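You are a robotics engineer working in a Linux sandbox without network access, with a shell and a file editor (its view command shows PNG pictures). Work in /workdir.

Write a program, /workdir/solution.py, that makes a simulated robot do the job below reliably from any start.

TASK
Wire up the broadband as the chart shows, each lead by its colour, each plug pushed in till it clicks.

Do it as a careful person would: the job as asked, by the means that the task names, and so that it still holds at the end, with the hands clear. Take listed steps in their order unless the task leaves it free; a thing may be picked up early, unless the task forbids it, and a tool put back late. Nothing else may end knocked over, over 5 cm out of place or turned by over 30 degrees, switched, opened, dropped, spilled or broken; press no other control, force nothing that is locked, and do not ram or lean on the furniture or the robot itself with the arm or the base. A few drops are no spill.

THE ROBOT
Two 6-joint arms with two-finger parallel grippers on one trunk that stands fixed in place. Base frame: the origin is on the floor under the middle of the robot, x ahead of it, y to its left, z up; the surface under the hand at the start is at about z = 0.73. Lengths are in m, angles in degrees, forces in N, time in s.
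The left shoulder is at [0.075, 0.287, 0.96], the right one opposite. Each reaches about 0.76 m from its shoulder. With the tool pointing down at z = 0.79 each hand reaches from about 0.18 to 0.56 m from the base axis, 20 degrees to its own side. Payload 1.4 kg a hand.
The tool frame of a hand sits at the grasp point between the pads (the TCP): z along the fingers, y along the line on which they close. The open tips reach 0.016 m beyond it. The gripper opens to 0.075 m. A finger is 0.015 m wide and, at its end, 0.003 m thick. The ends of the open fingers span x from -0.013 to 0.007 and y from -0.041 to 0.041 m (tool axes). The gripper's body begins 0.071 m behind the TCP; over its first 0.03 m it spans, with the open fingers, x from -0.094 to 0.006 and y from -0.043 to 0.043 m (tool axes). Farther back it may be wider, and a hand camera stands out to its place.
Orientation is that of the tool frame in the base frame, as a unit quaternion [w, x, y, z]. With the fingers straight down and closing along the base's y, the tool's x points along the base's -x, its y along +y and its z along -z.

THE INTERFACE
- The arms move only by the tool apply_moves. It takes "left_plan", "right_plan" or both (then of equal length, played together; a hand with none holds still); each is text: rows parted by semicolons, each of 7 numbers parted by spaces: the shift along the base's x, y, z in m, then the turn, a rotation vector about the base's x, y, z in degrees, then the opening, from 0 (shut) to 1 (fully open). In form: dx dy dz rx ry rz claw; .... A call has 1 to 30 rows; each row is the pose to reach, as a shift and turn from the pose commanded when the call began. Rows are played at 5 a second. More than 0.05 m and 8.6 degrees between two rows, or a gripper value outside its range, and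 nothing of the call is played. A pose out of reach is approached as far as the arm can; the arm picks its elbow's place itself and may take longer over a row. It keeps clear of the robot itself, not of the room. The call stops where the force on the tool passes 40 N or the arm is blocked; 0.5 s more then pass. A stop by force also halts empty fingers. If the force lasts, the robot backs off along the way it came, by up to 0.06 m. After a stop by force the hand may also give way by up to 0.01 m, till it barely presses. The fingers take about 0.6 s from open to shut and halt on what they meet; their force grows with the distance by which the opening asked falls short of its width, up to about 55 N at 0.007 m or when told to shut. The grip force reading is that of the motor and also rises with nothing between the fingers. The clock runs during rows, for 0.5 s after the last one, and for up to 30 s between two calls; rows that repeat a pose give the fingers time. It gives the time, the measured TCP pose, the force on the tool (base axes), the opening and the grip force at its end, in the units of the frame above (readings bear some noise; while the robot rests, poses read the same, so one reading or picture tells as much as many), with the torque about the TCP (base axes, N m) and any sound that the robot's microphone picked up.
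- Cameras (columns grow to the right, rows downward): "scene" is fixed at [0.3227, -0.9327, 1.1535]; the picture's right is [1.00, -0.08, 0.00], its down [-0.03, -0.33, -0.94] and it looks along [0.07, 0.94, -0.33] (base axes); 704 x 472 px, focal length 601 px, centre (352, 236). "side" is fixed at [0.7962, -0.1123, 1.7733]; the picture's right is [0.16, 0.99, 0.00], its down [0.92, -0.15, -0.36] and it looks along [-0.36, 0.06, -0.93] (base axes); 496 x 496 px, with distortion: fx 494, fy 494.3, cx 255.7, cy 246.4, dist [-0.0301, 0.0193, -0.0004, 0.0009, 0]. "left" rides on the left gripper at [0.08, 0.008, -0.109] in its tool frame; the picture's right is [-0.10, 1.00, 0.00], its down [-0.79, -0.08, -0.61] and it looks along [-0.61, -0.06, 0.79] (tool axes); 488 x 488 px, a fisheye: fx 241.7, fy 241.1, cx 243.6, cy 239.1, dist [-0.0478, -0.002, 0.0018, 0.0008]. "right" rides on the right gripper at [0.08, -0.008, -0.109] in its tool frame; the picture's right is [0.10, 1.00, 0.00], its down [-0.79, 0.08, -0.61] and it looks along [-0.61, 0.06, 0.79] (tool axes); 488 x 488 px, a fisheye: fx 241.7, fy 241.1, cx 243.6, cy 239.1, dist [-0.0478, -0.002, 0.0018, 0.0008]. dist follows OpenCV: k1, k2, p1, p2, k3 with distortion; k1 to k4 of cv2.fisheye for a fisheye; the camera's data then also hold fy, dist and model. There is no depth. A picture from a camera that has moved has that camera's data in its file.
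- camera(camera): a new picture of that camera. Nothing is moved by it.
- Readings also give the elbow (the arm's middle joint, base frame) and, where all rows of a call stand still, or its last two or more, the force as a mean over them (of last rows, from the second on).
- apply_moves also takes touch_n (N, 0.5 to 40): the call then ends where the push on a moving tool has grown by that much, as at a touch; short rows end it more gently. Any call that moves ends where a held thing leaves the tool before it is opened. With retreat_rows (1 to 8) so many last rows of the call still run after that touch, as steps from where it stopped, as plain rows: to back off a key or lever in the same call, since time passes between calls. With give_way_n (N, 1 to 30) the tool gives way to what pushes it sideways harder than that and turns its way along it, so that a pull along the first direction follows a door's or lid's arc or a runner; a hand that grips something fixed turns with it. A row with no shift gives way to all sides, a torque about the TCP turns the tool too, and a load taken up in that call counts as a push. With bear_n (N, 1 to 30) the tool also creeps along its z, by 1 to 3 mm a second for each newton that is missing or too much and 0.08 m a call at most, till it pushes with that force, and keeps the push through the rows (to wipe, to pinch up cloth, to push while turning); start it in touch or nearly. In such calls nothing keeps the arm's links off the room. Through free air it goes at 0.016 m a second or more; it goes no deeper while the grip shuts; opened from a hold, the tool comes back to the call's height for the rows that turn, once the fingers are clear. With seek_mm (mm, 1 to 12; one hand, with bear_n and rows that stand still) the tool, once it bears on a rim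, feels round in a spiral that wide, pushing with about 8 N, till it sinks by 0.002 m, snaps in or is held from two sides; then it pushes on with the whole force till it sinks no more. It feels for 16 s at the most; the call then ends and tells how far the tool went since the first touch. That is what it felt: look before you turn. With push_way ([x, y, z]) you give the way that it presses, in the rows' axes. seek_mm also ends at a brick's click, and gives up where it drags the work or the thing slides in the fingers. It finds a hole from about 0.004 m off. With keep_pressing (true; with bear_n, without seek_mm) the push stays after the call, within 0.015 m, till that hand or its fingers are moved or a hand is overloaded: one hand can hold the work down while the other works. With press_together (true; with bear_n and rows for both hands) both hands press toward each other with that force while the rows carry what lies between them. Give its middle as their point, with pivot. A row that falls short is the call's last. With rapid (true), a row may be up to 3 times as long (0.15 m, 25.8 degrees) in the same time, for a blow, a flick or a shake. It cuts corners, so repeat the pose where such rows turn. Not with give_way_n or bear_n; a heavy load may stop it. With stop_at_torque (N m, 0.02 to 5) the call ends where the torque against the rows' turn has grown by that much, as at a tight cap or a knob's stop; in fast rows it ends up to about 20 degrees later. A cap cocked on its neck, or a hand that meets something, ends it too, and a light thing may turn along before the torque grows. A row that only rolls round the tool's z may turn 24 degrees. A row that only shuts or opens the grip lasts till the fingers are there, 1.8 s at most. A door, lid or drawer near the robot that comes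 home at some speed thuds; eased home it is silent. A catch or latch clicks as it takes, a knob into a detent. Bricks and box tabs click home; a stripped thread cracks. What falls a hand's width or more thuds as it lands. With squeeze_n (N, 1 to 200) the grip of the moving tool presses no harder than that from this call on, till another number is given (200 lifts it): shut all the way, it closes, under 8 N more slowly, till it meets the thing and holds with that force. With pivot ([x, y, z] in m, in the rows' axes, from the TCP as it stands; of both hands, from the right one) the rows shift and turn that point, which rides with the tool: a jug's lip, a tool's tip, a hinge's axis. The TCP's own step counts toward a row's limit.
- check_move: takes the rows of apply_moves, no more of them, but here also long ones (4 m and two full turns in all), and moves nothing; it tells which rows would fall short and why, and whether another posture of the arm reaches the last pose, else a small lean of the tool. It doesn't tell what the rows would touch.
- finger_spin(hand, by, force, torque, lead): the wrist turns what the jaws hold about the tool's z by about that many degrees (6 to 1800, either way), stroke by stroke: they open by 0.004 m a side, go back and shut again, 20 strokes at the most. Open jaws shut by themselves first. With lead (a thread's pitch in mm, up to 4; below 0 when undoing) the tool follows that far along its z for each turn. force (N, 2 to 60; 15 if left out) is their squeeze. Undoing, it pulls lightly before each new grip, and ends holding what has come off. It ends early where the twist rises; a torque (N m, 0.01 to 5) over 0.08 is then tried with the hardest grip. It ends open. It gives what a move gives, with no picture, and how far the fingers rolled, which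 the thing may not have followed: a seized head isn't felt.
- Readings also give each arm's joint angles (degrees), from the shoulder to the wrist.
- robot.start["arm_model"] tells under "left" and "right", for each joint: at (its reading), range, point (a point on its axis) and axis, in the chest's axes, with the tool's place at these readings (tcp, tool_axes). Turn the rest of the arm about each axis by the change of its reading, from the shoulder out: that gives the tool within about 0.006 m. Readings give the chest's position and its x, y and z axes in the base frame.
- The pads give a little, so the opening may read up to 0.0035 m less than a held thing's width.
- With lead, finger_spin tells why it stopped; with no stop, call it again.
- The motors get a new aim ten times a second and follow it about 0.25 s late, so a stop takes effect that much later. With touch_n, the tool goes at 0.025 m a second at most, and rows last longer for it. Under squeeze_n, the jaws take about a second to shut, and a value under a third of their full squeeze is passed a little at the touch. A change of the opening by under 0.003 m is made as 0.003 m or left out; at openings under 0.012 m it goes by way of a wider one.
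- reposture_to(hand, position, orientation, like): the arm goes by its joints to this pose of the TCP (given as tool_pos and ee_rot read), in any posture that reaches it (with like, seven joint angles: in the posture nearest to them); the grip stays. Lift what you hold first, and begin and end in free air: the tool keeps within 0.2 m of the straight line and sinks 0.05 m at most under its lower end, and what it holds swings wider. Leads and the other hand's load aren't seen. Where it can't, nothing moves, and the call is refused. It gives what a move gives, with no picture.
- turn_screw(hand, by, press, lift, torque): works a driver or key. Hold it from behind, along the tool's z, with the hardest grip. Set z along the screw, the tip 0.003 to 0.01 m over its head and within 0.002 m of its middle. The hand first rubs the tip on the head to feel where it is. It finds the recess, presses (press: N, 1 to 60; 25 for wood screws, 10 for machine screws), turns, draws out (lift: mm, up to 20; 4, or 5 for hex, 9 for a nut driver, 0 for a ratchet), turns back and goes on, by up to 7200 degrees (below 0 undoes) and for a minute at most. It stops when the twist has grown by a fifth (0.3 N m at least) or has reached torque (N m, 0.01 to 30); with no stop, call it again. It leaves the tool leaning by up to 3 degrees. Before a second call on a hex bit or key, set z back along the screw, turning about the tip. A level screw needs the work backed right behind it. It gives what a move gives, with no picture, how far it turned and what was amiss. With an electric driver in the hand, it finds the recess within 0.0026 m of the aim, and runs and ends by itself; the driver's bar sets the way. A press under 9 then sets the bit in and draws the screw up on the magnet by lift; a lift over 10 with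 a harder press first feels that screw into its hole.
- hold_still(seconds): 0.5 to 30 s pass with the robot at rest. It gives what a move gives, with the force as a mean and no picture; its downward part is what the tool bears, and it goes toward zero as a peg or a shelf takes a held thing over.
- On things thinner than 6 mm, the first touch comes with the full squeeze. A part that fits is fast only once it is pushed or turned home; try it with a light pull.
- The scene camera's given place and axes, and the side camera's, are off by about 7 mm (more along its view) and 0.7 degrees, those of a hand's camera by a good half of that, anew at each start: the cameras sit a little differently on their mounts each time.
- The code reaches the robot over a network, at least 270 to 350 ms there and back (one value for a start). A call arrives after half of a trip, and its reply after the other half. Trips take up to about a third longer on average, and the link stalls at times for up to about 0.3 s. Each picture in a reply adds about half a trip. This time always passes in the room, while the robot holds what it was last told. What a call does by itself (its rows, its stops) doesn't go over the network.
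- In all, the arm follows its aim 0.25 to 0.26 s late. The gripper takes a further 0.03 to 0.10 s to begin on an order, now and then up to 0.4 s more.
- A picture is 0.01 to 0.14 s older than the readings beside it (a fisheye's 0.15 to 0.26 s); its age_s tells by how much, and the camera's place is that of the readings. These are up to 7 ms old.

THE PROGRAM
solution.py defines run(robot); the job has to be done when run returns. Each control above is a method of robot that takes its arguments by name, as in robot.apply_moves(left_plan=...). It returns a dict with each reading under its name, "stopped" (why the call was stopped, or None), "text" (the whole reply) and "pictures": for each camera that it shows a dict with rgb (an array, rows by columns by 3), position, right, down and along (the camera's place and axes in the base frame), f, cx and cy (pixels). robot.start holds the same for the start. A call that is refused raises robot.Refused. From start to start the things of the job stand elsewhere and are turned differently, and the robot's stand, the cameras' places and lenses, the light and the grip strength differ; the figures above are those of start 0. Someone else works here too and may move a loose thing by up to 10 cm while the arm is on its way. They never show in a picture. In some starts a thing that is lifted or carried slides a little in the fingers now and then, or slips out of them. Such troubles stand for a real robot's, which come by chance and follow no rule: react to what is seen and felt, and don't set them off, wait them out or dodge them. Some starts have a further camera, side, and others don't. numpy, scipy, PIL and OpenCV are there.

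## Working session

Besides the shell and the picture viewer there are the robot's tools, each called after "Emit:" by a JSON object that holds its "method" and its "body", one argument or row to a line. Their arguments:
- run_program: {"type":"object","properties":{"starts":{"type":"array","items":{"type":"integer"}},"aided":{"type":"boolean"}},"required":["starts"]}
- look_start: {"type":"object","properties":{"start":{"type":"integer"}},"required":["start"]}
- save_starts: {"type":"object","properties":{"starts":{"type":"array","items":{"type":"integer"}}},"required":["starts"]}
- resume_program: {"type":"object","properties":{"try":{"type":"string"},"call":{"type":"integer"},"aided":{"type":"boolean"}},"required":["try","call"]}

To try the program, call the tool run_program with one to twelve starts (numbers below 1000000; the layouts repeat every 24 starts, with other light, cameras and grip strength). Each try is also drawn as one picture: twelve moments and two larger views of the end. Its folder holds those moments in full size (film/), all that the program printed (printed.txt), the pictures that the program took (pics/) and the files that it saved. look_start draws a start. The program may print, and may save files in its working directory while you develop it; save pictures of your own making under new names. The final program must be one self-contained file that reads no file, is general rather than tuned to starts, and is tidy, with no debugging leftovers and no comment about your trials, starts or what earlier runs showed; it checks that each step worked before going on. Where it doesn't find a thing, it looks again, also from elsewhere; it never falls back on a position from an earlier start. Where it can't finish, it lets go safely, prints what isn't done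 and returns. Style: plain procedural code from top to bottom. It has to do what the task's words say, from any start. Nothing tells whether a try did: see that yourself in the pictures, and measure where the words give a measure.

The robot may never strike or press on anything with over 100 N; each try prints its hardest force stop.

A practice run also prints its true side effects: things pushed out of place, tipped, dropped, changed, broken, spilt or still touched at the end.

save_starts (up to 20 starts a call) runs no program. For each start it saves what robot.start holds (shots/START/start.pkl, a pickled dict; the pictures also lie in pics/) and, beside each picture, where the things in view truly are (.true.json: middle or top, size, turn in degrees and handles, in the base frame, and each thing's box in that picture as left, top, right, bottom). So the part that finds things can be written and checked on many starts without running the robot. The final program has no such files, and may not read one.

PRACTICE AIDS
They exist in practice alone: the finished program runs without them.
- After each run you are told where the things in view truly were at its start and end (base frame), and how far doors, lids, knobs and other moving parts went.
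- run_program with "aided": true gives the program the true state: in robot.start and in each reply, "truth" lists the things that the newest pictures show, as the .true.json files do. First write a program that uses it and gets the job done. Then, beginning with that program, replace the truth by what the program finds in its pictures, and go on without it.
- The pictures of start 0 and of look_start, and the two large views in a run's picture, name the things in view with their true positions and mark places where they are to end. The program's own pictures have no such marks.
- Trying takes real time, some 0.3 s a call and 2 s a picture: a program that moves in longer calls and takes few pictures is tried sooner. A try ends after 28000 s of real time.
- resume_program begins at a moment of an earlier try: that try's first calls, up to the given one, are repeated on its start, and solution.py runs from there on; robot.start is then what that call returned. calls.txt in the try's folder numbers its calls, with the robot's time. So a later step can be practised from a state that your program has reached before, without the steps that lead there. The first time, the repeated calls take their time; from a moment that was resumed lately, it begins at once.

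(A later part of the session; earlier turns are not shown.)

```bash
cd /workdir && ls -la . src dev runs | head -100 && wc -l src/*.py dev/*.py
```

```text
.:
total 84
drwxr-xr-x  9 agent agent  4096 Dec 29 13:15 .
drwxr-xr-x 22 root  root   4096 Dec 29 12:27 ..
drwxr-xr-x  2 agent agent  4096 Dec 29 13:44 dev
drwxr-xr-x  2 agent agent  4096 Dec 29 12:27 pics
drwxr-xr-x 17 agent agent  4096 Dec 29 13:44 runs
drwxr-xr-x 26 agent agent  4096 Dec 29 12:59 shots
-rw-r--r--  1 agent agent 47493 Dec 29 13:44 solution.py
drwxr-xr-x  2 agent agent  4096 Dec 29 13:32 src
drwxr-xr-x  3 agent agent  4096 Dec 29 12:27 start0
drwxr-xr-x  2 agent agent  4096 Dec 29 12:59 view

dev:
total 108448
drwxr-xr-x 2 agent agent      4096 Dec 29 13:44 .
drwxr-xr-x 9 agent agent      4096 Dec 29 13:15 ..
-rw-r--r-- 1 agent agent 110887953 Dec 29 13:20 DB.pkl
-rw-r--r-- 1 agent agent      1047 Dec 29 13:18 P.pkl
-rw-r--r-- 1 agent agent     40224 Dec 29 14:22 _lib.py
-rw-r--r-- 1 agent agent      1608 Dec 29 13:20 arm.py
-rw-r--r-- 1 agent agent      3874 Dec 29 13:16 ba.py
-rw-r--r-- 1 agent agent      1717 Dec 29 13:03 base0.py
-rw-r--r-- 1 agent agent       286 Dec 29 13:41 boards.pkl
-rw-r--r-- 1 agent agent       469 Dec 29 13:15 build.py
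-rw-r--r-- 1 agent agent      2205 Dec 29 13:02 camlib.py
-rw-r--r-- 1 agent agent       792 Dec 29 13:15 common.py
-rw-r--r-- 1 agent agent      2124 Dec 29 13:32 e1.py
-rw-r--r-- 1 agent agent      1166 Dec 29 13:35 e2.py
-rw-r--r-- 1 agent agent      1320 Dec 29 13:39 e3.py
-rw-r--r-- 1 agent agent      5005 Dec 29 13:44 e4.py
-rw-r--r-- 1 agent agent       605 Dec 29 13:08 g1.py
-rw-r--r-- 1 agent agent      4471 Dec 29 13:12 grip.pkl
-rw-r--r-- 1 agent agent      1583 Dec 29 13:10 gripba.py
-rw-r--r-- 1 agent agent      4190 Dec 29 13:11 gripba2.py
-rw-r--r-- 1 agent agent      2264 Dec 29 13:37 hooks.py
-rw-r--r-- 1 agent agent       605 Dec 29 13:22 layouts.py
-rw-r--r-- 1 agent agent       780 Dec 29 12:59 mont.py
-rw-r--r-- 1 agent agent       589 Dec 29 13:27 plugdata.py
-rw-r--r-- 1 agent agent      1866 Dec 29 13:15 t_board.py
-rw-r--r-- 1 agent agent       898 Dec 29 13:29 t_plugs.py
-rw-r--r-- 1 agent agent      2031 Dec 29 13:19 tex.py
-rw-r--r-- 1 agent agent       688 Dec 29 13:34 views.py

runs:
total 68
drwxr-xr-x 17 agent agent 4096 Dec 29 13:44 .
drwxr-xr-x  9 agent agent 4096 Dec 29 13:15 ..
drwxr-xr-x  3 agent agent 4096 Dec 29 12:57 002_start1
drwxr-xr-x  4 agent agent 4096 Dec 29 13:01 004_start4
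drwxr-xr-x  4 agent agent 4096 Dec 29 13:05 005_start4
drwxr-xr-x  4 agent agent 4096 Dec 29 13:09 006_start1
drwxr-xr-x  4 agent agent 4096 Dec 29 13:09 006_start10
drwxr-xr-x  4 agent agent 4096 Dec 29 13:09 006_start11
drwxr-xr-x  4 agent agent 4096 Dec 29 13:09 006_start12
drwxr-xr-x  4 agent agent 4096 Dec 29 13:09 006_start19
drwxr-xr-x  4 agent agent 4096 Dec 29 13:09 006_start7
drwxr-xr-x  4 agent agent 4096 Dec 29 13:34 007_start1
drwxr-xr-x  4 agent agent 4096 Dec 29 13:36 008_start1
drwxr-xr-x  4 agent agent 4096 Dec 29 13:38 009_start1
drwxr-xr-x  4 agent agent 4096 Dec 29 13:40 010_start1
drwxr-xr-x  4 agent agent 4096 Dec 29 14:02 011_start1
drwxr-xr-x  4 agent agent 4096 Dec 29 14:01 011_start7

src:
total 68
drwxr-xr-x 2 agent agent  4096 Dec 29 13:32 .
drwxr-xr-x 9 agent agent  4096 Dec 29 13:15 ..
-rw-r--r-- 1 agent agent   555 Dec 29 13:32 00_head.py
-rw-r--r-- 1 agent agent   725 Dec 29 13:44 01_const.py
-rw-r--r-- 1 agent agent  2392 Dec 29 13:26 02_board.py
-rw-r--r-- 1 agent agent  1318 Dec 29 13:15 03_font.py
-rw-r--r-- 1 agent agent  5000 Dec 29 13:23 10_geom.py
-rw-r--r-- 1 agent agent  3772 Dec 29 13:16 20_hand.py
-rw-r--r-- 1 agent agent 10332 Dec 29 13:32 30_board.py
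-rw-r--r-- 1 agent agent  2337 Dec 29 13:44 40_arm.py
-rw-r--r-- 1 agent agent  7132 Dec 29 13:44 50_plugs.py
-rw-r--r-- 1 agent agent  6661 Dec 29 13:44 60_rig.py
    13 src/00_head.py
    18 src/01_const.py
    43 src/02_board.py
    26 src/03_font.py
   115 src/10_geom.py
    70 src/20_hand.py
   176 src/30_board.py
    48 src/40_arm.py
   125 src/50_plugs.py
   142 src/60_rig.py
   776 dev/_lib.py
    27 dev/arm.py
    63 dev/ba.py
    29 dev/base0.py
     9 dev/build.py
    43 dev/camlib.py
    16 dev/common.py
    37 dev/e1.py
    20 dev/e2.py
    25 dev/e3.py
    89 dev/e4.py
     9 dev/g1.py
    28 dev/gripba.py
    71 dev/gripba2.py
    36 dev/hooks.py
    11 dev/layouts.py
    14 dev/mont.py
     7 dev/plugdata.py
    30 dev/t_board.py
    18 dev/t_plugs.py
    30 dev/tex.py
     9 dev/views.py
  2173 total
```

```bash
cd /workdir && cat src/00_head.py src/01_const.py src/02_board.py src/10_geom.py src/40_arm.py
```

```text
"""Wires up the broadband: five leads, ten plugs, each pushed home in the socket that the chart gives it.

Lengths are in mm, angles in degrees and poses are 4 x 4 matrices. The arms' readings are some degrees off, so
every picture of a hand camera is matched with a model of the board that carries the devices, and all aiming
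is done in the board's frame: x into the sockets, y to the left, z up, the origin on the table.
"""
import itertools
from types import SimpleNamespace

import cv2
import numpy as np
from scipy.spatial.transform import Rotation

# The hand, in its tool frame. Of each pair the second entry is the finger on the robot's outer side.
SIDE = {'left': 1, 'right': -1}
LENS_RADIUS = 250
FINGER_TIP = 15.1
FINGER_HEIGHTS = (12, 0, -13, -26, -40, -50, -60)
FINGER_THICKNESS = ((2.63, 4.72, 7.31, 13.0, 18.8, 23.3, 25.2), (3.89, 5.9, 8.39, 13.9, 19.7, 23.7, 23.8))
FINGER_GAP = (0.31, 1.41)
FINGER_FRONT = ((-13.0, 10), (-23.4, -5), (-32.6, -20), (-42.4, -35))
WRIST_X, WRIST_RADIUS = -41.0, 27.8
HAND_BODY = [[x, y, z] for x in (8, -60) for y in (-48, 48) for z in (-62, -95)]
HAND_WRIST = [[-35, y, z] for y in (-30, 30) for z in (-90, -150)]

BOARD_NEAR = (560, -40, 730)
GRID = 0.5
JOINTS = [0, 1, 3, 4, 5, 6]
PLUG_LEVEL = 7
FULL_OPENING = 75
BENT_ELBOW = 28
# The board and its devices as rounded boxes: x from, x to, y from, y to, z from, z to, edge radius.
BOXES = {
    'board': (-2.2, 197.5, -405, 405, 0, 12, 0),
    'TELEPHONE': (0, 119, 262.5, 377.5, 12.4, 74, 5.5),
    'ROUTER': (0, 129.3, 49.8, 240.2, 12.4, 74, 5.5),
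    'FIBRE': (102, 191.6, -87, 22.2, 12.2, 74, 3.6),
    'DRIVE': (0, 129.3, -232.4, -118.3, 12.2, 74, 4.2),
    'BACKUP': (0, 126.3, -377.2, -263, 12.8, 74, 3.6),
}
DARK_DEVICES = ('TELEPHONE', 'ROUTER', 'DRIVE')
# Sockets by device and label: kind and y. All are at one height.
SOCKETS = {
    ('TELEPHONE', 'LINE'): ('RJ45', 320, 46),
    ('ROUTER', 'PHONE'): ('RJ45', 203, 46),
    ('ROUTER', 'WAN'): ('RJ45', 145, 46),
    ('ROUTER', 'LAN'): ('RJ45', 87, 46),
    ('FIBRE', 'LAN'): ('RJ45', -5.3, 46),
    ('FIBRE', 'POWER'): ('barrel', -59.3, 46),
    ('DRIVE', 'LAN'): ('RJ45', -147.2, 46),
    ('DRIVE', 'USB'): ('USB-C', -203.2, 46),
    ('BACKUP', '12 V'): ('barrel', -292, 46),
    ('BACKUP', 'USB'): ('USB-A', -348, 46),
}
HOLES = {'RJ45': (12.9, 8.9), 'barrel': (6.7, 6.7), 'USB-C': (9.4, 3.4), 'USB-A': (13.3, 5.9)}
# Printed words: device, face, text, y, z on a front or x on a top, and type size.
PRINT = [(d, 'front', t, y+0.2, 63.4, {'LINE':11.45,'LAN':11.45,'POWER':10.9}.get(t,11.1)) for (d, t), (k, y, z) in SOCKETS.items()] + [
    (d, 'top', t, y+0.2, BOXES[d][0] + 11.3, {'PHONE': 11.4, 'POWER': 10.7,'USB':13.5,'12 V':13.6}.get(t, 14.1)) for (d, t), (k, y, z) in SOCKETS.items()] + [
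    ('TELEPHONE', 'top', 'TELEPHONE', 320.2, 35.6, 11.45), ('ROUTER', 'top', 'ROUTER', 145.1, 35.6, 16.85), ('FIBRE', 'top', 'FIBRE', -31.7, 137.6, 20.8),
    ('DRIVE', 'top', 'DRIVE', -175.1, 35.6, 21.05), ('BACKUP', 'top', 'BACKUP', -319.9, 35.6, 16.2)]

# Plugs, in their own frame (x ahead, the origin in the body's front face): the body's width and height,
# then the nose's length, width and height.
PLUGS = {'RJ45': (15, 13, 12, 11.7, 7.7), 'barrel': (12, 12, 9.5, 5.5, 5.5),
         'USB-A': (16, 10, 8, 12.1, 4.7), 'USB-C': (13, 9, 6.5, 8.2, 2.4)}
BODY, BOOT = 27.5, 11
# The chart: each lead's colour and its two sockets.
CHART = {
    'red': (('TELEPHONE', 'LINE'), ('ROUTER', 'PHONE')),
    'yellow': (('ROUTER', 'WAN'), ('FIBRE', 'LAN')),
    'blue': (('ROUTER', 'LAN'), ('DRIVE', 'LAN')),
    'black': (('FIBRE', 'POWER'), ('BACKUP', '12 V')),
    'white': (('DRIVE', 'USB'), ('BACKUP', 'USB')),
}

# ---------------------------------------------------------------- geometry and pictures

def pose(position=(0, 0, 0), turn=(0, 0, 0)):
    """Pose from a position and a rotation vector."""
    out = np.eye(4)
    out[:3, :3] = cv2.Rodrigues(np.radians(np.array(turn, float)))[0]
    out[:3, 3] = position
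    return out


def turn_of(frame):
    return Rotation.from_matrix(frame[:3, :3]).as_rotvec(degrees=True)


def inverse(frame):
    return np.linalg.inv(frame)


def carry(frame, points):
    return np.asarray(points, float) @ frame[:3, :3].T + frame[:3, 3]


def unit(vectors):
    return vectors / (np.linalg.norm(vectors, axis=-1, keepdims=True) + 1e-12)


def nudged(frame, step, pivot=None):
    """The frame shifted by step[:3] and turned by step[3:] about the pivot (its own origin if none is given)."""
    pivot = frame[:3, 3] if pivot is None else pivot
    return pose(pivot + step[:3], step[3:]) @ pose(-pivot) @ frame


def lens(picture, points):
    """Pixels of points given in a fisheye camera's own frame."""
    x, y, z = points[..., 0], points[..., 1], points[..., 2]
    radius = np.sqrt(x * x + y * y) + 1e-9
    angle = np.minimum(np.arctan2(radius, z), 1.5)
    k, square = [float(v) for v in picture['dist']], angle * angle
    scale = angle * (1 + square * (k[0] + square * (k[1] + square * (k[2] + square * k[3])))) / radius
    return np.stack([picture['f'] * scale * x + picture['cx'], picture['fy'] * scale * y + picture['cy']], -1)


def project(picture, camera, points):
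    return lens(picture, (np.asarray(points, float) - camera[:3, 3]) @ camera[:3, :3])


def rays(picture, pixels):
    """Unit rays, in the camera's own frame, through the pixels."""
    x = (pixels[..., 0] - picture['cx']) / picture['f']
    y = (pixels[..., 1] - picture['cy']) / picture['fy']
    radius = np.hypot(x, y) + 1e-9
    k, angle = picture['dist'], radius
    for _ in range(6):
        square = angle * angle
        angle = radius / (1 + square * (k[0] + square * (k[1] + square * (k[2] + square * k[3]))))
    return np.stack([np.sin(angle) * x / radius, np.sin(angle) * y / radius, np.cos(angle)], -1)


def sample(image, pixels, how=cv2.INTER_LINEAR):
    """Image values at a two-dimensional array of pixels; zero outside the image."""
    return cv2.remap(image, pixels.astype(np.float32), None, how)


def blurred(image, sigma):
    return cv2.GaussianBlur(image, (0, 0), sigma)


def prepared(picture):
    """The picture with the forms of it that the searches below work on."""
    rgb = picture['rgb'].astype(np.float32)
    rows, columns = np.indices(rgb.shape[:2])
    inside = np.hypot(columns - picture['cx'], rows - picture['cy']) < LENS_RADIUS
    log = np.log(blurred(rgb, 0.8) + 12)
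    tint = np.dstack([log.mean(2), log[..., 0] - log[..., 1], log[..., 1] - log[..., 2]])
    return dict(picture, colour=rgb, grey=rgb.mean(2), tint=tint, inside=inside)


def peak_offset(before, at, after):
    """Where the parabola through three neighbouring values has its top."""
    return np.clip(0.5 * (before - after) / np.minimum(before - 2 * at + after, -1e-9), -1, 1)


def find_edges(picture, camera, points, tangents, reach, image, signed):
    """Looks across each model edge for the strongest step; gives its pixel, the normal and the step's size."""
    pixels = project(picture, camera, points)
    along = unit(project(picture, camera, points + 0.1 * tangents) - pixels)
    normals = np.stack([along[:, 1], -along[:, 0]], 1)
    offsets = np.arange(-reach - 1, reach + 1.01, 0.25)
    lines = pixels[:, None] + normals[:, None] * offsets[:, None]
    profile = sum(sample(image, lines + side * along[:, None], cv2.INTER_CUBIC) for side in (-1, 0, 1)) / 3
    profile = profile.reshape(len(points), len(offsets), -1)
    level = np.sqrt(np.abs(profile[:, 8:] + profile[:, :-8]).mean(2) + 10)
    change = profile[:, 8:] - profile[:, :-8]
    if signed:
        step = change.mean(2) / level
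    else:
        step = np.sqrt(change.mean(2) ** 2 + 6 * change.var(2)) / level
    best, index = step.argmax(1), np.arange(len(points))
    inner = np.clip(best, 1, step.shape[1] - 2)
    offset = offsets[4:-4][inner] + 0.25 * peak_offset(*(step[index, inner + k] for k in (-1, 0, 1)))
    return pixels + normals * offset[:, None], normals, np.where(best == inner, step[index, inner], 0)


def solve(residuals, start, spread, softness, rounds=6):
    """Robust least squares, with a prior of the given spread about zero; also gives the covariance."""
    values, prior = np.array(start, float), np.diag(1 / np.square(np.array(spread, float)))
    for _ in range(rounds):
        errors = residuals(values)
        slopes = np.array([residuals(values + 0.01 * e) - errors for e in np.eye(len(values))]).T / 0.01
        weighted = slopes.T / (1 + (errors / softness) ** 2)
        information = weighted @ slopes + prior
        values = values - np.linalg.solve(information, weighted @ errors + prior @ values)
    return values, np.linalg.inv(information)



# ---------------------------------------------------------------- the arms' geometry

def difference(a, b):
    """The shift and turn that take pose b to pose a."""
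    return np.r_[a[:3, 3] - b[:3, 3], turn_of(a @ inverse(b))]


def arm_model(start, hand):
    """The arm's six joints and its tool in the base frame, at the start's readings."""
    model = start['arm_model'][hand]
    chest = pose(np.array(start['chest position']) * 1000)
    chest[:3, :3] = np.transpose(start['chest axes'])
    tool = pose(np.array(model['tcp']) * 1000, Rotation.from_matrix(np.transpose(model['tool_axes'])).as_rotvec(degrees=True))
    return {'at': np.array(model['at'])[JOINTS], 'range': np.array(model['range'])[JOINTS], 'tool': chest @ tool,
            'axes': unit(np.array(model['axis'])[JOINTS] @ chest[:3, :3].T),
            'points': carry(chest, np.array(model['point'])[JOINTS] * 1000)}


def arm_pose(model, angles):
    """The tool's pose at these joint angles, and how a degree of each joint shifts and turns it."""
    frame, axes, points = np.eye(4), [], []
    for axis, point, change in zip(model['axes'], model['points'], angles - model['at']):
        axes.append(frame[:3, :3] @ axis)
        points.append(carry(frame, point))
        frame = frame @ pose(point, axis * change) @ pose(-point)
    tool = frame @ model['tool']
    return tool, np.c_[np.radians(np.cross(axes, tool[:3, 3] - np.array(points))), axes].T


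def arm_angles(model, tool, offsets=0):
    """Joint angles for a pose of the tool, and how many degrees they keep from the limits (below zero: out of reach)."""
    angles = model['at'].copy()
    low, high = model['range'].T
    for _ in range(40):
        reached, slopes = arm_pose(model, angles + offsets)
        error = difference(tool, reached)
        if np.abs(error).max() < 0.01:
            return angles, min((angles - low).min(), (high - angles).min(), angles[2] - BENT_ELBOW)
        step = np.linalg.solve(slopes.T @ slopes + 0.002 * np.eye(6), slopes.T @ error)
        angles = np.clip(angles + step * min(1, 20 / np.abs(step).max()), low - 15, high + 15)
    return angles, -15


def tilted(pitch, yaw=0):
    """The tool with its fingers pointing down and, by the pitch, ahead; they close across the heading."""
    return pose(turn=(0, 0, yaw)) @ pose(turn=(0, 180 - pitch, 0))
```

```bash
cd /workdir && cat src/60_rig.py dev/hooks.py dev/build.py
```

```text
# ---------------------------------------------------------------- moving and looking

def read_tool(reading, hand):
    w, x, y, z = reading[hand + '_ee_rot']
    return pose(np.array(reading[hand + '_tool_pos']) * 1000, Rotation.from_quat([x, y, z, w]).as_rotvec(degrees=True))


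def read_camera(picture):
    axes = Rotation.from_matrix(np.transpose([picture['right'], picture['down'], picture['along']]))
    return pose(np.array(picture['position']) * 1000, axes.as_rotvec(degrees=True))


def read_width(rig, hand):
    return rig.reading[hand + '_grip_width'] * 1000


def read_force(rig, hand):
    return np.array(rig.reading[hand + '_contact_force'])


def new_rig(robot):
    """All that the program knows of the robot. The errors are the board's pose and both arms' joint offsets."""
    start = robot.start
    return SimpleNamespace(
        robot=robot, reading=start, marks=board_marks(),
        models={hand: arm_model(start, hand) for hand in SIDE},
        openings={hand: read_width(SimpleNamespace(reading=start), hand) for hand in SIDE},
        mounts={hand: inverse(read_tool(start, hand)) @ read_camera(start['pictures'][hand]) for hand in SIDE},
        errors=np.zeros(16), doubt=np.diag(np.square([60, 120, 3, 1] + [2, 0.6, 0.8, 2.5, 2, 3] * 2)).astype(float),
        drifts={hand: np.zeros(6) for hand in SIDE})


def board_pose(errors):
    return pose(BOARD_NEAR + errors[:3], (0, 0, errors[3]))


def offsets_of(errors, hand):
    return errors[4:10] if hand == 'left' else errors[10:]


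def modelled_tool(rig, hand, errors):
    model, angles = rig.models[hand], np.array(rig.reading[hand + '_joint angles'])[JOINTS]
    error = arm_pose(model, angles + offsets_of(errors, hand))[0] @ inverse(arm_pose(model, angles)[0])
    return inverse(board_pose(errors)) @ error @ read_tool(rig.reading, hand)


def tool_now(rig, hand):
    """Where the tool truly is, in the board's frame."""
    return nudged(modelled_tool(rig, hand, rig.errors), rig.drifts[hand])


def reading_for(rig, hand, goal):
    """The pose to be read when the tool is truly at the goal, and the joints' margin there."""
    model = rig.models[hand]
    tool = board_pose(rig.errors) @ nudged(goal, -rig.drifts[hand])
    angles, margin = arm_angles(model, tool, offsets_of(rig.errors, hand))
    return arm_pose(model, angles)[0] @ inverse(arm_pose(model, angles + offsets_of(rig.errors, hand))[0]) @ tool, margin


def learn(rig, hand, tool):
    """Takes a measured pose of the tool into the errors; what they leave unexplained holds for the next moves."""
    errors, noise = rig.errors, np.diag(np.square([1.2, 1.2, 1.2, 0.3, 0.3, 0.3]))
    for _ in range(3):
        modelled = modelled_tool(rig, hand, errors)
        slopes = np.array([difference(modelled_tool(rig, hand, errors + 0.01 * e), modelled) for e in np.eye(16)]).T / 0.01
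        gain = rig.doubt @ slopes.T @ np.linalg.inv(slopes @ rig.doubt @ slopes.T + noise)
        errors = rig.errors + gain @ (difference(tool, modelled) + slopes @ (errors - rig.errors))
    rig.errors = errors
    rig.doubt = rig.doubt - gain @ slopes @ rig.doubt + np.diag([0] * 4 + [0.001] * 12)
    rig.drifts[hand] = difference(tool, modelled_tool(rig, hand, errors))


def play(rig, hand, steps, **options):
    """Plays rows of shift and turn at the hand's opening; gives why the call was stopped, if it was."""
    claw = np.clip(rig.openings[hand] / FULL_OPENING, 0, 1)
    plan = ';'.join(' '.join('%.5f' % v for v in [*step[:3] / 1000, *step[3:], claw]) for step in np.array(steps, float))
    rig.reading = rig.robot.apply_moves(**{hand + '_plan': plan}, **options)
    return rig.reading['stopped']


def shift(rig, hand, step, pace=30, **options):
    """Moves the hand by a shift and turn in the robot's axes, at so many mm a row."""
    rows = int(np.clip(np.ceil(max(np.linalg.norm(step[:3]) / pace, np.linalg.norm(step[3:]) / 6)), 1, 28))
    return play(rig, hand, [step * min(row / rows, 1) for row in range(1, rows + 2)], **options)


def move(rig, hand, goal, within=None, pace=30, **options):
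    """Moves the tool straight to a pose in the board's frame, and on till it reads within so many mm of it."""
    aim = reading_for(rig, hand, goal)[0]
    for attempt in range(5 if within else 1):
        step = difference(aim, read_tool(rig.reading, hand))
        if attempt and np.linalg.norm(step * [1, 1, 1, 0.7, 0.7, 0.7]) < within:
            break
        stopped = shift(rig, hand, step, pace, **options)
        if stopped:
            return stopped
    return None


def set_grip(rig, hand, opening, **options):
    rig.openings[hand] = opening
    play(rig, hand, np.zeros((2, 6)), **options)


def snap(rig, hand):
    return prepared(rig.robot.camera(camera=hand)['pictures'][hand])


def look(rig, hand, reaches=(8, 3, 2)):
    """A picture with its camera's pose in the board's frame, corrected by the board wherever that shows."""
    picture, mount = snap(rig, hand), rig.mounts[hand]
    hidden = hand_mask(picture, hand, mount, read_width(rig, hand))
    prior = tool_now(rig, hand) @ mount
    camera, marks, covariance = track_board(picture, prior, rig.marks, hidden, reaches, [3, 3, 3, 0.7, 0.7, 0.7])
    if marks >= 3:
        learn(rig, hand, camera @ inverse(mount))
    return {'picture': picture, 'camera': camera if marks >= 3 else prior, 'marks': marks, 'covariance': covariance,
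            'hidden': cv2.dilate(hidden.astype(np.uint8), np.ones((5, 5))) > 0}


def calibrate(rig, hand):
    """Finds how the hand's camera sits on its mount, then where the board is."""
    side, shots = SIDE[hand], []
    for opening in (FULL_OPENING, 45, 15):
        rig.openings[hand] = opening
        shift(rig, hand, difference(pose((335, 190 * side - 30, 850)) @ tilted(0), read_tool(rig.reading, hand)))
        set_grip(rig, hand, opening)
        shots.append((snap(rig, hand), read_width(rig, hand)))
    rig.mounts[hand], share = fit_mount(hand, rig.mounts[hand], shots)
    rig.openings[hand] = FULL_OPENING
    for attempt, (y, z) in enumerate([(150, 900), (80, 920), (220, 920), (150, 950)]):
        shift(rig, hand, difference(pose((420, y * side - 30, z)) @ tilted(30), read_tool(rig.reading, hand)))
        picture, mount = snap(rig, hand), rig.mounts[hand]
        hidden = hand_mask(picture, hand, mount, read_width(rig, hand))
        rough = search_board(picture, read_tool(rig.reading, hand) @ mount, hidden, attempt)
        camera, marks, _ = track_board(picture, rough, rig.marks, hidden, (12, 6, 3, 2), [30, 30, 30, 5, 5, 5])
        if marks >= 10:
            learn(rig, hand, camera @ inverse(mount))
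            return True
    return False


# ================= development hooks
import pickle, time, os, sys, traceback
np.set_printoptions(precision=2, suppress=True, linewidth=220)
LOG=[];TXT=open('log.txt','w');CALLS=[0]
def say(*a):
    print('[%d]'%CALLS[0],*a,file=TXT,flush=True)
_look,_play,_snap=look,play,snap
LAST={}
def snap(rig,hand):
    r=rig.robot.camera(camera=hand);CALLS[0]+=1;LAST['truth']=r.get('truth');LAST['raw']=r['pictures'][hand]
    return prepared(r['pictures'][hand])
def look(rig,hand,*a,tag='',**k):
    before=tool_now(rig,hand);v=_look(rig,hand,*a,**k);now=tool_now(rig,hand)
    tag=tag or sys._getframe(1).f_code.co_name
    say('LOOK #%d'%len(LOG),tag,hand,'marks',v['marks'],'tool',now[:3,3],'corr',difference(now,before),'sd',np.sqrt(np.diag(v['covariance'])))
    LOG.append(dict(call=CALLS[0],tag=tag,h=hand,pic=LAST['raw'],truth=LAST['truth'],T=v['camera'],M=rig.mounts[hand].copy(),w=read_width(rig,hand),n=v['marks'],r={k:x for k,x in rig.reading.items() if k not in('pictures','truth','arm_model')},state=state_of(rig)))
    v['log']=LOG[-1]
    return v
def state_of(rig):
    import copy
    return copy.deepcopy({k:x for k,x in vars(rig).items() if k not in('robot','reading','marks')})
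def play(rig,hand,steps,**o):
    a=read_tool(rig.reading,hand);s=_play(rig,hand,steps,**o);CALLS[0]+=1;r=rig.reading
    extra=[l for l in r['text'].split('\n') if not l.startswith(('left','right','time_s','chest'))]
    say(' ',sys._getframe(1).f_code.co_name,hand[0],len(steps),np.array(steps[-1],float),'short',np.array(steps[-1])-difference(read_tool(r,hand),a),'F',read_force(rig,hand),'w %.1f/%.0f g%.0f'%(read_width(rig,hand),rig.openings[hand],r[hand+'_grip_force']),o or '',extra or '')
    return s
def dump(): pickle.dump(LOG,open('log.pkl','wb'))
def truth_plugs(B):
    return [(t['name'].split()[0],carry(inverse(B),np.array(t['centre'])*1000),t.get('yaw'),t.get('tilt'),t['size'],t.get('foot_top_z')) for t in LAST['truth'] or [] if 'plug' in t['name']]
def resume(robot,run,index):
    rig=SimpleNamespace(robot=robot,reading=robot.start,marks=board_marks())
    e=pickle.load(open('/workdir/runs/%s/log.pkl'%run,'rb'))[index];vars(rig).update(e['state']);CALLS[0]=e['call']
    if 'left_tool_pos' not in robot.start: rig.reading=e['r']
    return rig
import glob,sys,os
def text(upto='99',extra=''):
    return ''.join(open(f).read() for f in sorted(glob.glob('/workdir/src/*.py')) if os.path.basename(f)[:2]<=upto)+extra
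def load(upto='99'):
    import types
    open('/workdir/dev/_lib.py','w').write(text(upto))
    import importlib;sys.path.insert(0,'/workdir/dev');import _lib;return _lib
if __name__=='__main__':
    open('/workdir/solution.py','w').write(text('99',''.join(open(f).read() for f in sys.argv[1:])))
```

```bash
cd /workdir && cat src/20_hand.py src/30_board.py src/03_font.py
```

```text
# ---------------------------------------------------------------- the hand in its own camera

def finger_outline(hand, width, side):
    """One finger's outer and inner outline, as its hand's camera sees them, in the tool frame."""
    thickness, gap = FINGER_THICKNESS[side == SIDE[hand]], FINGER_GAP[side == SIDE[hand]]
    outer = np.array([[7.1, side * (width / 2 + t), z] for t, z in zip(thickness, FINGER_HEIGHTS)])
    inner = np.array([[x, side * (width / 2 + gap), z] for x, z in FINGER_FRONT])
    return outer, inner


def hand_edges(hand, width, mount):
    """Points and tangents on the outlines of the fingers and the wrist, the dark side to the tangent's right."""
    points, tangents = [], []
    for side in (1, -1):
        outer, inner = finger_outline(hand, width, side)
        for line, sense in [(outer, side)] + [(inner, -side)] * (width > 40):
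            for a, b in zip(line[:-1], line[1:]):
                points += [a + part * (b - a) for part in (0.15, 0.38, 0.62, 0.85)]
                tangents += [unit(b - a) * sense] * 4
        points.append([7.0, side * (width / 2 + 0.8), FINGER_TIP])
        tangents.append([0, 1, 0])
        offset = mount[:2, 3] - [WRIST_X, 0.24 * SIDE[hand]]
        angle = np.arctan2(offset[1], offset[0]) + side * np.arccos(WRIST_RADIUS / np.linalg.norm(offset))
        for z in np.linspace(-100, -122, 6):
            points.append([*(mount[:2, 3] - offset + WRIST_RADIUS * np.array([np.cos(angle), np.sin(angle)])), z])
            tangents.append([0, 0, -side])
    return np.array(points, float), np.array(tangents, float)


def fit_mount(hand, nominal, shots):
    """The camera's true pose in the tool frame from (picture, opening) pairs, and the share of edges that fit."""
    best = (nominal, 0.0)
    smooth = [blurred(picture['grey'], 0.7) for picture, _ in shots]
    for guess in [(0, 0, 0), (5, 0, 5), (-5, 0, -5), (5, 0, -5), (-5, 0, 5)]:
        step = np.array([*guess, 0, 0, 0], float)
        for reach in (14, 10, 6, 4, 2, 2):
            mount, found = nudged(nominal, step), []
            for (picture, width), image in zip(shots, smooth):
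                points, tangents = hand_edges(hand, width, mount)
                pixels, normals, strength = find_edges(picture, mount, points, tangents, reach, image, True)
                keep = strength > 0.8
                found.append((points[keep], pixels[keep], normals[keep]))
            points, pixels, normals = (np.concatenate(part) for part in zip(*found))

            def misfit(values):
                return ((project(shots[0][0], nudged(nominal, values), points) - pixels) * normals).sum(1) / 0.5

            step, _ = solve(misfit, step, [4, 4, 4, 0.3, 0.3, 0.3], 0.4 * reach, 4)
        share = np.sum(np.abs(misfit(step)) < 1) / sum(len(hand_edges(hand, w, mount)[0]) for _, w in shots)
        if share > best[1]:
            best = (nudged(nominal, step), share)
    return best


def hand_mask(picture, hand, mount, width):
    """Where the hand's own fingers and body hide the room."""
    mask = np.zeros(picture['grey'].shape, np.uint8)
    shapes = [HAND_BODY, HAND_WRIST]
    for side in (1, -1):
        outer, inner = finger_outline(hand, width, side)
        tip = [[x, side * (width / 2 + y), FINGER_TIP] for x in (7, -8) for y in (0, 2.5)]
        sections = [tip] + [[[x, y, z] for x in (a[0], -13 + 0.65 * (z - 10)) for y in (a[1], inner[0, 1])]
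                            for a in [*outer, outer[-1] - [0, 0, 12]] for z in [a[2]]]
        shapes += [a + b for a, b in zip(sections[:-1], sections[1:])]
    for shape in shapes:
        corners = np.round(project(picture, mount, shape) * 16).astype(np.int32)
        cv2.fillConvexPoly(mask, cv2.convexHull(corners), 1, shift=4)
    return mask > 0


# ---------------------------------------------------------------- the board in a hand camera

def drawn_mark(half_size, draw):
    """A mark drawn finely and reduced to the matching grid; draw gets a canvas and a map from mm to its pixels."""
    columns, rows = (2 * int(np.ceil(h / GRID)) + 1 for h in half_size)
    canvas = np.zeros((rows * 8, columns * 8), np.uint8)
    middle = np.array([columns, rows]) * 4 - 0.5
    draw(canvas, lambda mm: np.round((middle + np.array(mm) * [1, -1] * 8 / GRID) * 16).astype(np.int32))
    return cv2.resize(canvas.astype(np.float32) / 255, (columns, rows), interpolation=cv2.INTER_AREA)


def word_mark(text, size):
    length = sum(LETTERS[letter][0] for letter in text)

    def draw(canvas, to_pixels):
        left = -length / 2
        for letter in text:
            for stroke in LETTERS[letter][1:]:
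                points = (np.array(stroke.split(), float).reshape(-1, 2) + [left, -34.5]) * size / 100
                cv2.polylines(canvas, [to_pixels(points)], False, 255, int(0.13 * size * 8 / GRID), shift=4)
            left += LETTERS[letter][0]

    return drawn_mark((length * size / 200 + 1, 0.345 * size + 2), draw)


def hole_mark(kind, outlined):
    half = np.array(HOLES[kind]) / 2
    angles = np.radians(np.arange(0, 360, 15))
    shape = np.c_[np.cos(angles), np.sin(angles)] if kind == 'barrel' else np.array([[1, 1], [-1, 1], [-1, -1], [1, -1]])

    def draw(canvas, to_pixels):
        if outlined:
            cv2.fillPoly(canvas, [to_pixels(shape * (half + 1))], 255, shift=4)
        cv2.fillPoly(canvas, [to_pixels(shape * half)], 0 if outlined else 255, shift=4)

    return drawn_mark(half + 3.5, draw)


def board_marks():
    """The words and sockets on the devices: middle, the way down their rows, and how they look."""
    marks = []
    for device, face, text, y, place, size in PRINT:
        box, ink = BOXES[device], 1 if device in DARK_DEVICES else -1
        middle, down = ([box[0], y, place], [0, 0, -1]) if face == 'front' else ([place, y, box[5]], [-1, 0, 0])
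        marks.append((np.array(middle, float), np.array(down, float), ink * word_mark(text, size)))
    for (device, _), (kind, y, z) in SOCKETS.items():
        outlined = device in ('TELEPHONE', 'ROUTER')
        look = hole_mark(kind, outlined) * (1 if outlined else -1)
        marks.append((np.array([BOXES[device][0], y, z], float), np.array([0, 0, -1.0]), look))
    return marks


def first_hit(origin, directions):
    """For rays from the origin: how far (in their lengths) the nearest box is, its index and the axis of the face."""
    corners = np.array(list(BOXES.values()), float)[:, :6].reshape(-1, 3, 2)
    spans = (corners[None] - origin[:, None]) / (directions[:, None, :, None] + 1e-12)
    enter, leave = spans.min(3), spans.max(3).min(2)
    distance = np.where((enter.max(2) < leave) & (leave > 0), enter.max(2), np.inf)
    box, index = distance.argmin(1), np.arange(len(directions))
    return distance[index, box], box, enter[index, box].argmax(1)


def board_outline(eye):
    """Points and tangents on those edges of the boxes that stand out against what lies behind them."""
    points, tangents = [], []
    for name, box in BOXES.items():
        radius = box[6]
        core = np.reshape(box[:6], (3, 2)) + [radius, -radius]
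        for axis, ends in itertools.product(range(3), itertools.product((0, 1), repeat=2)):
            others = [a for a in range(3) if a != axis]
            corner, outward = np.zeros(3), np.zeros(3)
            corner[others], outward[others] = core[others, ends], np.array(ends) * 2 - 1
            facing = ((eye - corner) * outward)[others] > radius
            if facing[0] == facing[1] or core[axis, 1] - core[axis, 0] < 20:
                continue
            normal = unit(np.cross(corner - eye, np.eye(3)[axis]))
            corner += radius * normal * np.sign(normal @ outward)
            for place in np.arange(core[axis, 0] + 4, core[axis, 1] - 3, 14 if name == 'board' else 8):
                points.append(corner + place * np.eye(3)[axis])
                tangents.append(np.eye(3)[axis])
    points, tangents = np.array(points), np.array(tangents)
    seen = first_hit(eye, points - eye)[0] > 1 - 6 / np.linalg.norm(points - eye, axis=1)
    return points[seen], tangents[seen]


def match_marks(picture, camera, marks, clear, reach):
    """Finds the marks within reach pixels of where the camera pose puts them: index, pixel and likeness."""
    found, across = [], np.array([0, -1.0, 0])
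    eye = camera[:3, 3]
    for index, (middle, down, look) in enumerate(marks):
        centre, right, below = project(picture, camera, [middle, middle + across, middle + down])
        scale = np.linalg.norm([right - centre, below - centre], axis=1)
        if scale.min() < 0.3 or np.cross(across, down) @ (middle - eye) < 0 or np.abs(centre - 244).max() > 250:
            continue
        margin = np.minimum(np.ceil(reach / scale / GRID).astype(int) + 1, 50)
        u, v = ((np.arange(n + 2 * m) - (n - 1) / 2 - m) * GRID for n, m in zip(look.shape[::-1], margin))
        points = middle + u[None, :, None] * across + v[:, None, None] * down
        pixels = project(picture, camera, points)
        inner = np.s_[margin[1]:-margin[1], margin[0]:-margin[0]]
        mask = (sample(clear, pixels[inner]) > 0.99).astype(np.float32)
        sigma = 0.9 / scale / GRID
        template = cv2.GaussianBlur(look, (0, 0), sigmaX=sigma[0], sigmaY=sigma[1], borderType=cv2.BORDER_CONSTANT)
        share = (np.abs(template) * mask).sum() / np.abs(template).sum()
        if share < 0.5 or first_hit(eye, (middle - eye)[None])[0][0] < 0.98:
            continue
        patch = sample(picture['grey'], pixels, cv2.INTER_CUBIC)
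        score = np.nan_to_num(cv2.matchTemplate(patch, template, cv2.TM_CCOEFF_NORMED, mask=mask), posinf=0, neginf=0)
        row, column = np.unravel_index(score.argmax(), score.shape)
        if 0 < row < score.shape[0] - 1 and 0 < column < score.shape[1] - 1 and score[row, column] > 0.55:
            shift_u = column - margin[0] + peak_offset(*score[row, column - 1:column + 2])
            shift_v = row - margin[1] + peak_offset(*score[row - 1:row + 2, column])
            pixel = project(picture, camera, middle + GRID * (shift_u * across + shift_v * down))
            found.append((index, pixel, min(score[row, column], 1.0) * share ** 0.25))
    return found


def track_board(picture, prior, marks, hidden, reaches, spread):
    """Refines the camera's pose in the board's frame; gives it, the marks that agree with it and its covariance."""
    step, pivot = np.zeros(6), carry(prior, [0, 0, 100])
    smooth = blurred(picture['colour'], 0.7)
    for reach in reaches:
        camera = nudged(prior, step, pivot)
        size = 2 * min(reach, 4) + 1
        clear = cv2.erode((picture['inside'] & ~hidden).astype(np.float32), np.ones((size, size)))
        found = match_marks(picture, camera, marks, clear, reach)
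        middles = np.array([marks[index][0] for index, _, _ in found]).reshape(-1, 3)
        centres = np.array([pixel for _, pixel, _ in found]).reshape(-1, 2)
        trust = np.array([1 / (0.15 + 1.5 * (1 - likeness)) for _, _, likeness in found])[:, None]
        points, tangents = board_outline(camera[:3, 3])
        seen = sample(clear, project(picture, camera, points)[None])[0] > 0.99
        if not seen.any():
            return prior, 0, np.diag(np.square(spread))
        pixels, normals, strength = find_edges(picture, camera, points[seen], tangents[seen], reach, smooth, False)
        keep = strength > 0.7
        points, pixels, normals = points[seen][keep], pixels[keep], normals[keep]

        def misfit(values):
            moved = nudged(prior, values, pivot)
            edges = ((project(picture, moved, points) - pixels) * normals).sum(1) / 1.2
            return np.r_[((project(picture, moved, middles) - centres) * trust).ravel(), edges]

        for softness in (reach, 1):
            step, covariance = solve(misfit, step, spread, np.r_[np.full(centres.size, 1.5), np.full(len(points), 0.5)] * softness, 4)
    camera = nudged(prior, step, pivot)
    agreeing = np.linalg.norm(project(picture, camera, middles) - centres, axis=1) < 1.2
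    return camera, int(agreeing.sum()), covariance


def search_board(picture, camera, hidden, seed):
    """The camera's rough pose in the board's frame, from its pose in the robot's, by the board's pattern of colours."""
    random = np.random.default_rng(seed)
    eye = np.array([-300, camera[1, 3], 250])
    aims = random.uniform([-50, -440, 0], [150, 440, 70], (1200, 3)) * np.where(np.arange(1200) % 2, 1, [[0.3], [1], [0.4]]).T
    directions = aims - eye
    distance, box, axis = first_hit(eye, directions)
    on_table = np.isinf(distance)
    points = eye + directions * np.where(on_table, -eye[2] / directions[:, 2], distance)[:, None]
    light = np.where(on_table, 0, np.array([0.3, -1, -1, 0.5, -0.1, 0.5])[box] - 0.3 * (axis != 2))
    red = np.where(on_table, -0.1, np.array([0.25, 0.05, 0.05, 0.07, 0.03, 0.07])[box])
    keep = np.flatnonzero(points[:, 0] < 190)[:700]
    points, expected = points[keep].astype(np.float32), np.c_[light, red][keep].astype(np.float32)
    image = np.dstack([blurred(picture['tint'][..., :2].copy(), 1.5), picture['inside'] & ~hidden]).astype(np.float32)
    start = pose(-np.array(BOARD_NEAR, float)) @ camera
    mean, spread = np.zeros(6), np.diag([45.0, 110, 10, 4, 4, 6]) ** 2
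    for count in (4000, 2000, 1000, 600, 600, 600, 600, 600, 600, 600):
        steps = random.multivariate_normal(mean, spread, count)
        axes = (Rotation.from_rotvec(steps[:, 3:], degrees=True).as_matrix() @ start[:3, :3]).astype(np.float32)
        seen = sample(image, lens(picture, (points - (start[:3, 3] + steps[:, None, :3]).astype(np.float32)) @ axes))
        weight = seen[..., 2:] / (seen[..., 2:].sum(1, keepdims=True) + 1e-6)
        a, b = (v - (v * weight).sum(1, keepdims=True) for v in (seen[..., :2], expected[None]))
        likeness = (a * b * weight).sum(1) / np.sqrt((a * a * weight).sum(1) * (b * b * weight).sum(1) + 1e-12)
        best = steps[np.argsort(-likeness.sum(1) * np.minimum(seen[..., 2].mean(1) / 0.35, 1))[:40]]
        mean, spread = best[:20].mean(0), 1.3 * np.cov(best.T)
    return nudged(start, mean)

# Letters as an advance and pen strokes (x y x y ...), in hundredths of the type size.
LETTERS = {
    ' ': (28,),
    '1': (56, '12 52 30 63 30 6', '12 5 47 5'),
    '2': (56, '11 52 17 61 28 64 39 61 44 51 40 40 15 18 10 6 46 6'),
    'A': (72, '10 6 36 63 62 6', '20 23 52 23'),
    'B': (72, '42 36 52 39 56 49 54 59 43 63 14 63 14 6 44 6 56 9 61 20 57 31 42 36 14 36'),
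    'C': (72, '61 53 52 62 39 64 20 57 11 35 20 12 39 5 53 8 62 17'),
    'D': (72, '14 6 14 63 36 63 54 56 61 35 54 13 37 6 14 6'),
    'E': (67, '56 63 14 63 14 6 57 6', '14 35 52 35'),
    'F': (61, '52 63 14 63 14 6', '14 32 50 32'),
    'H': (72, '14 6 14 63', '58 6 58 63', '14 35 58 35'),
    'I': (28, '14 63 14 6'),
    'K': (72, '14 6 14 63', '60 63 16 26', '32 37 62 6'),
    'L': (61, '14 63 14 6 52 6'),
    'N': (72, '14 6 14 63 58 6 58 63'),
    'O': (78, '39 64 59 57 67 35 59 12 39 5 19 12 11 35 19 57 39 64'),
    'P': (67, '14 6 14 63 42 63 53 58 56 47 52 35 41 30 14 30'),
    'R': (72, '14 6 14 63 45 63 56 58 59 48 55 37 44 32 14 32', '42 30 60 6'),
    'S': (67, '54 53 46 63 33 64 19 61 13 50 20 40 48 30 56 19 49 7 33 4 17 8 10 18'),
    'T': (61, '7 63 54 63', '30 63 30 6'),
    'U': (72, '13 63 13 26 19 10 36 5 53 10 59 26 59 63'),
    'V': (67, '8 63 33 6 59 63'),
    'W': (94, '8 63 26 6 47 62 68 6 86 63'),
}
```

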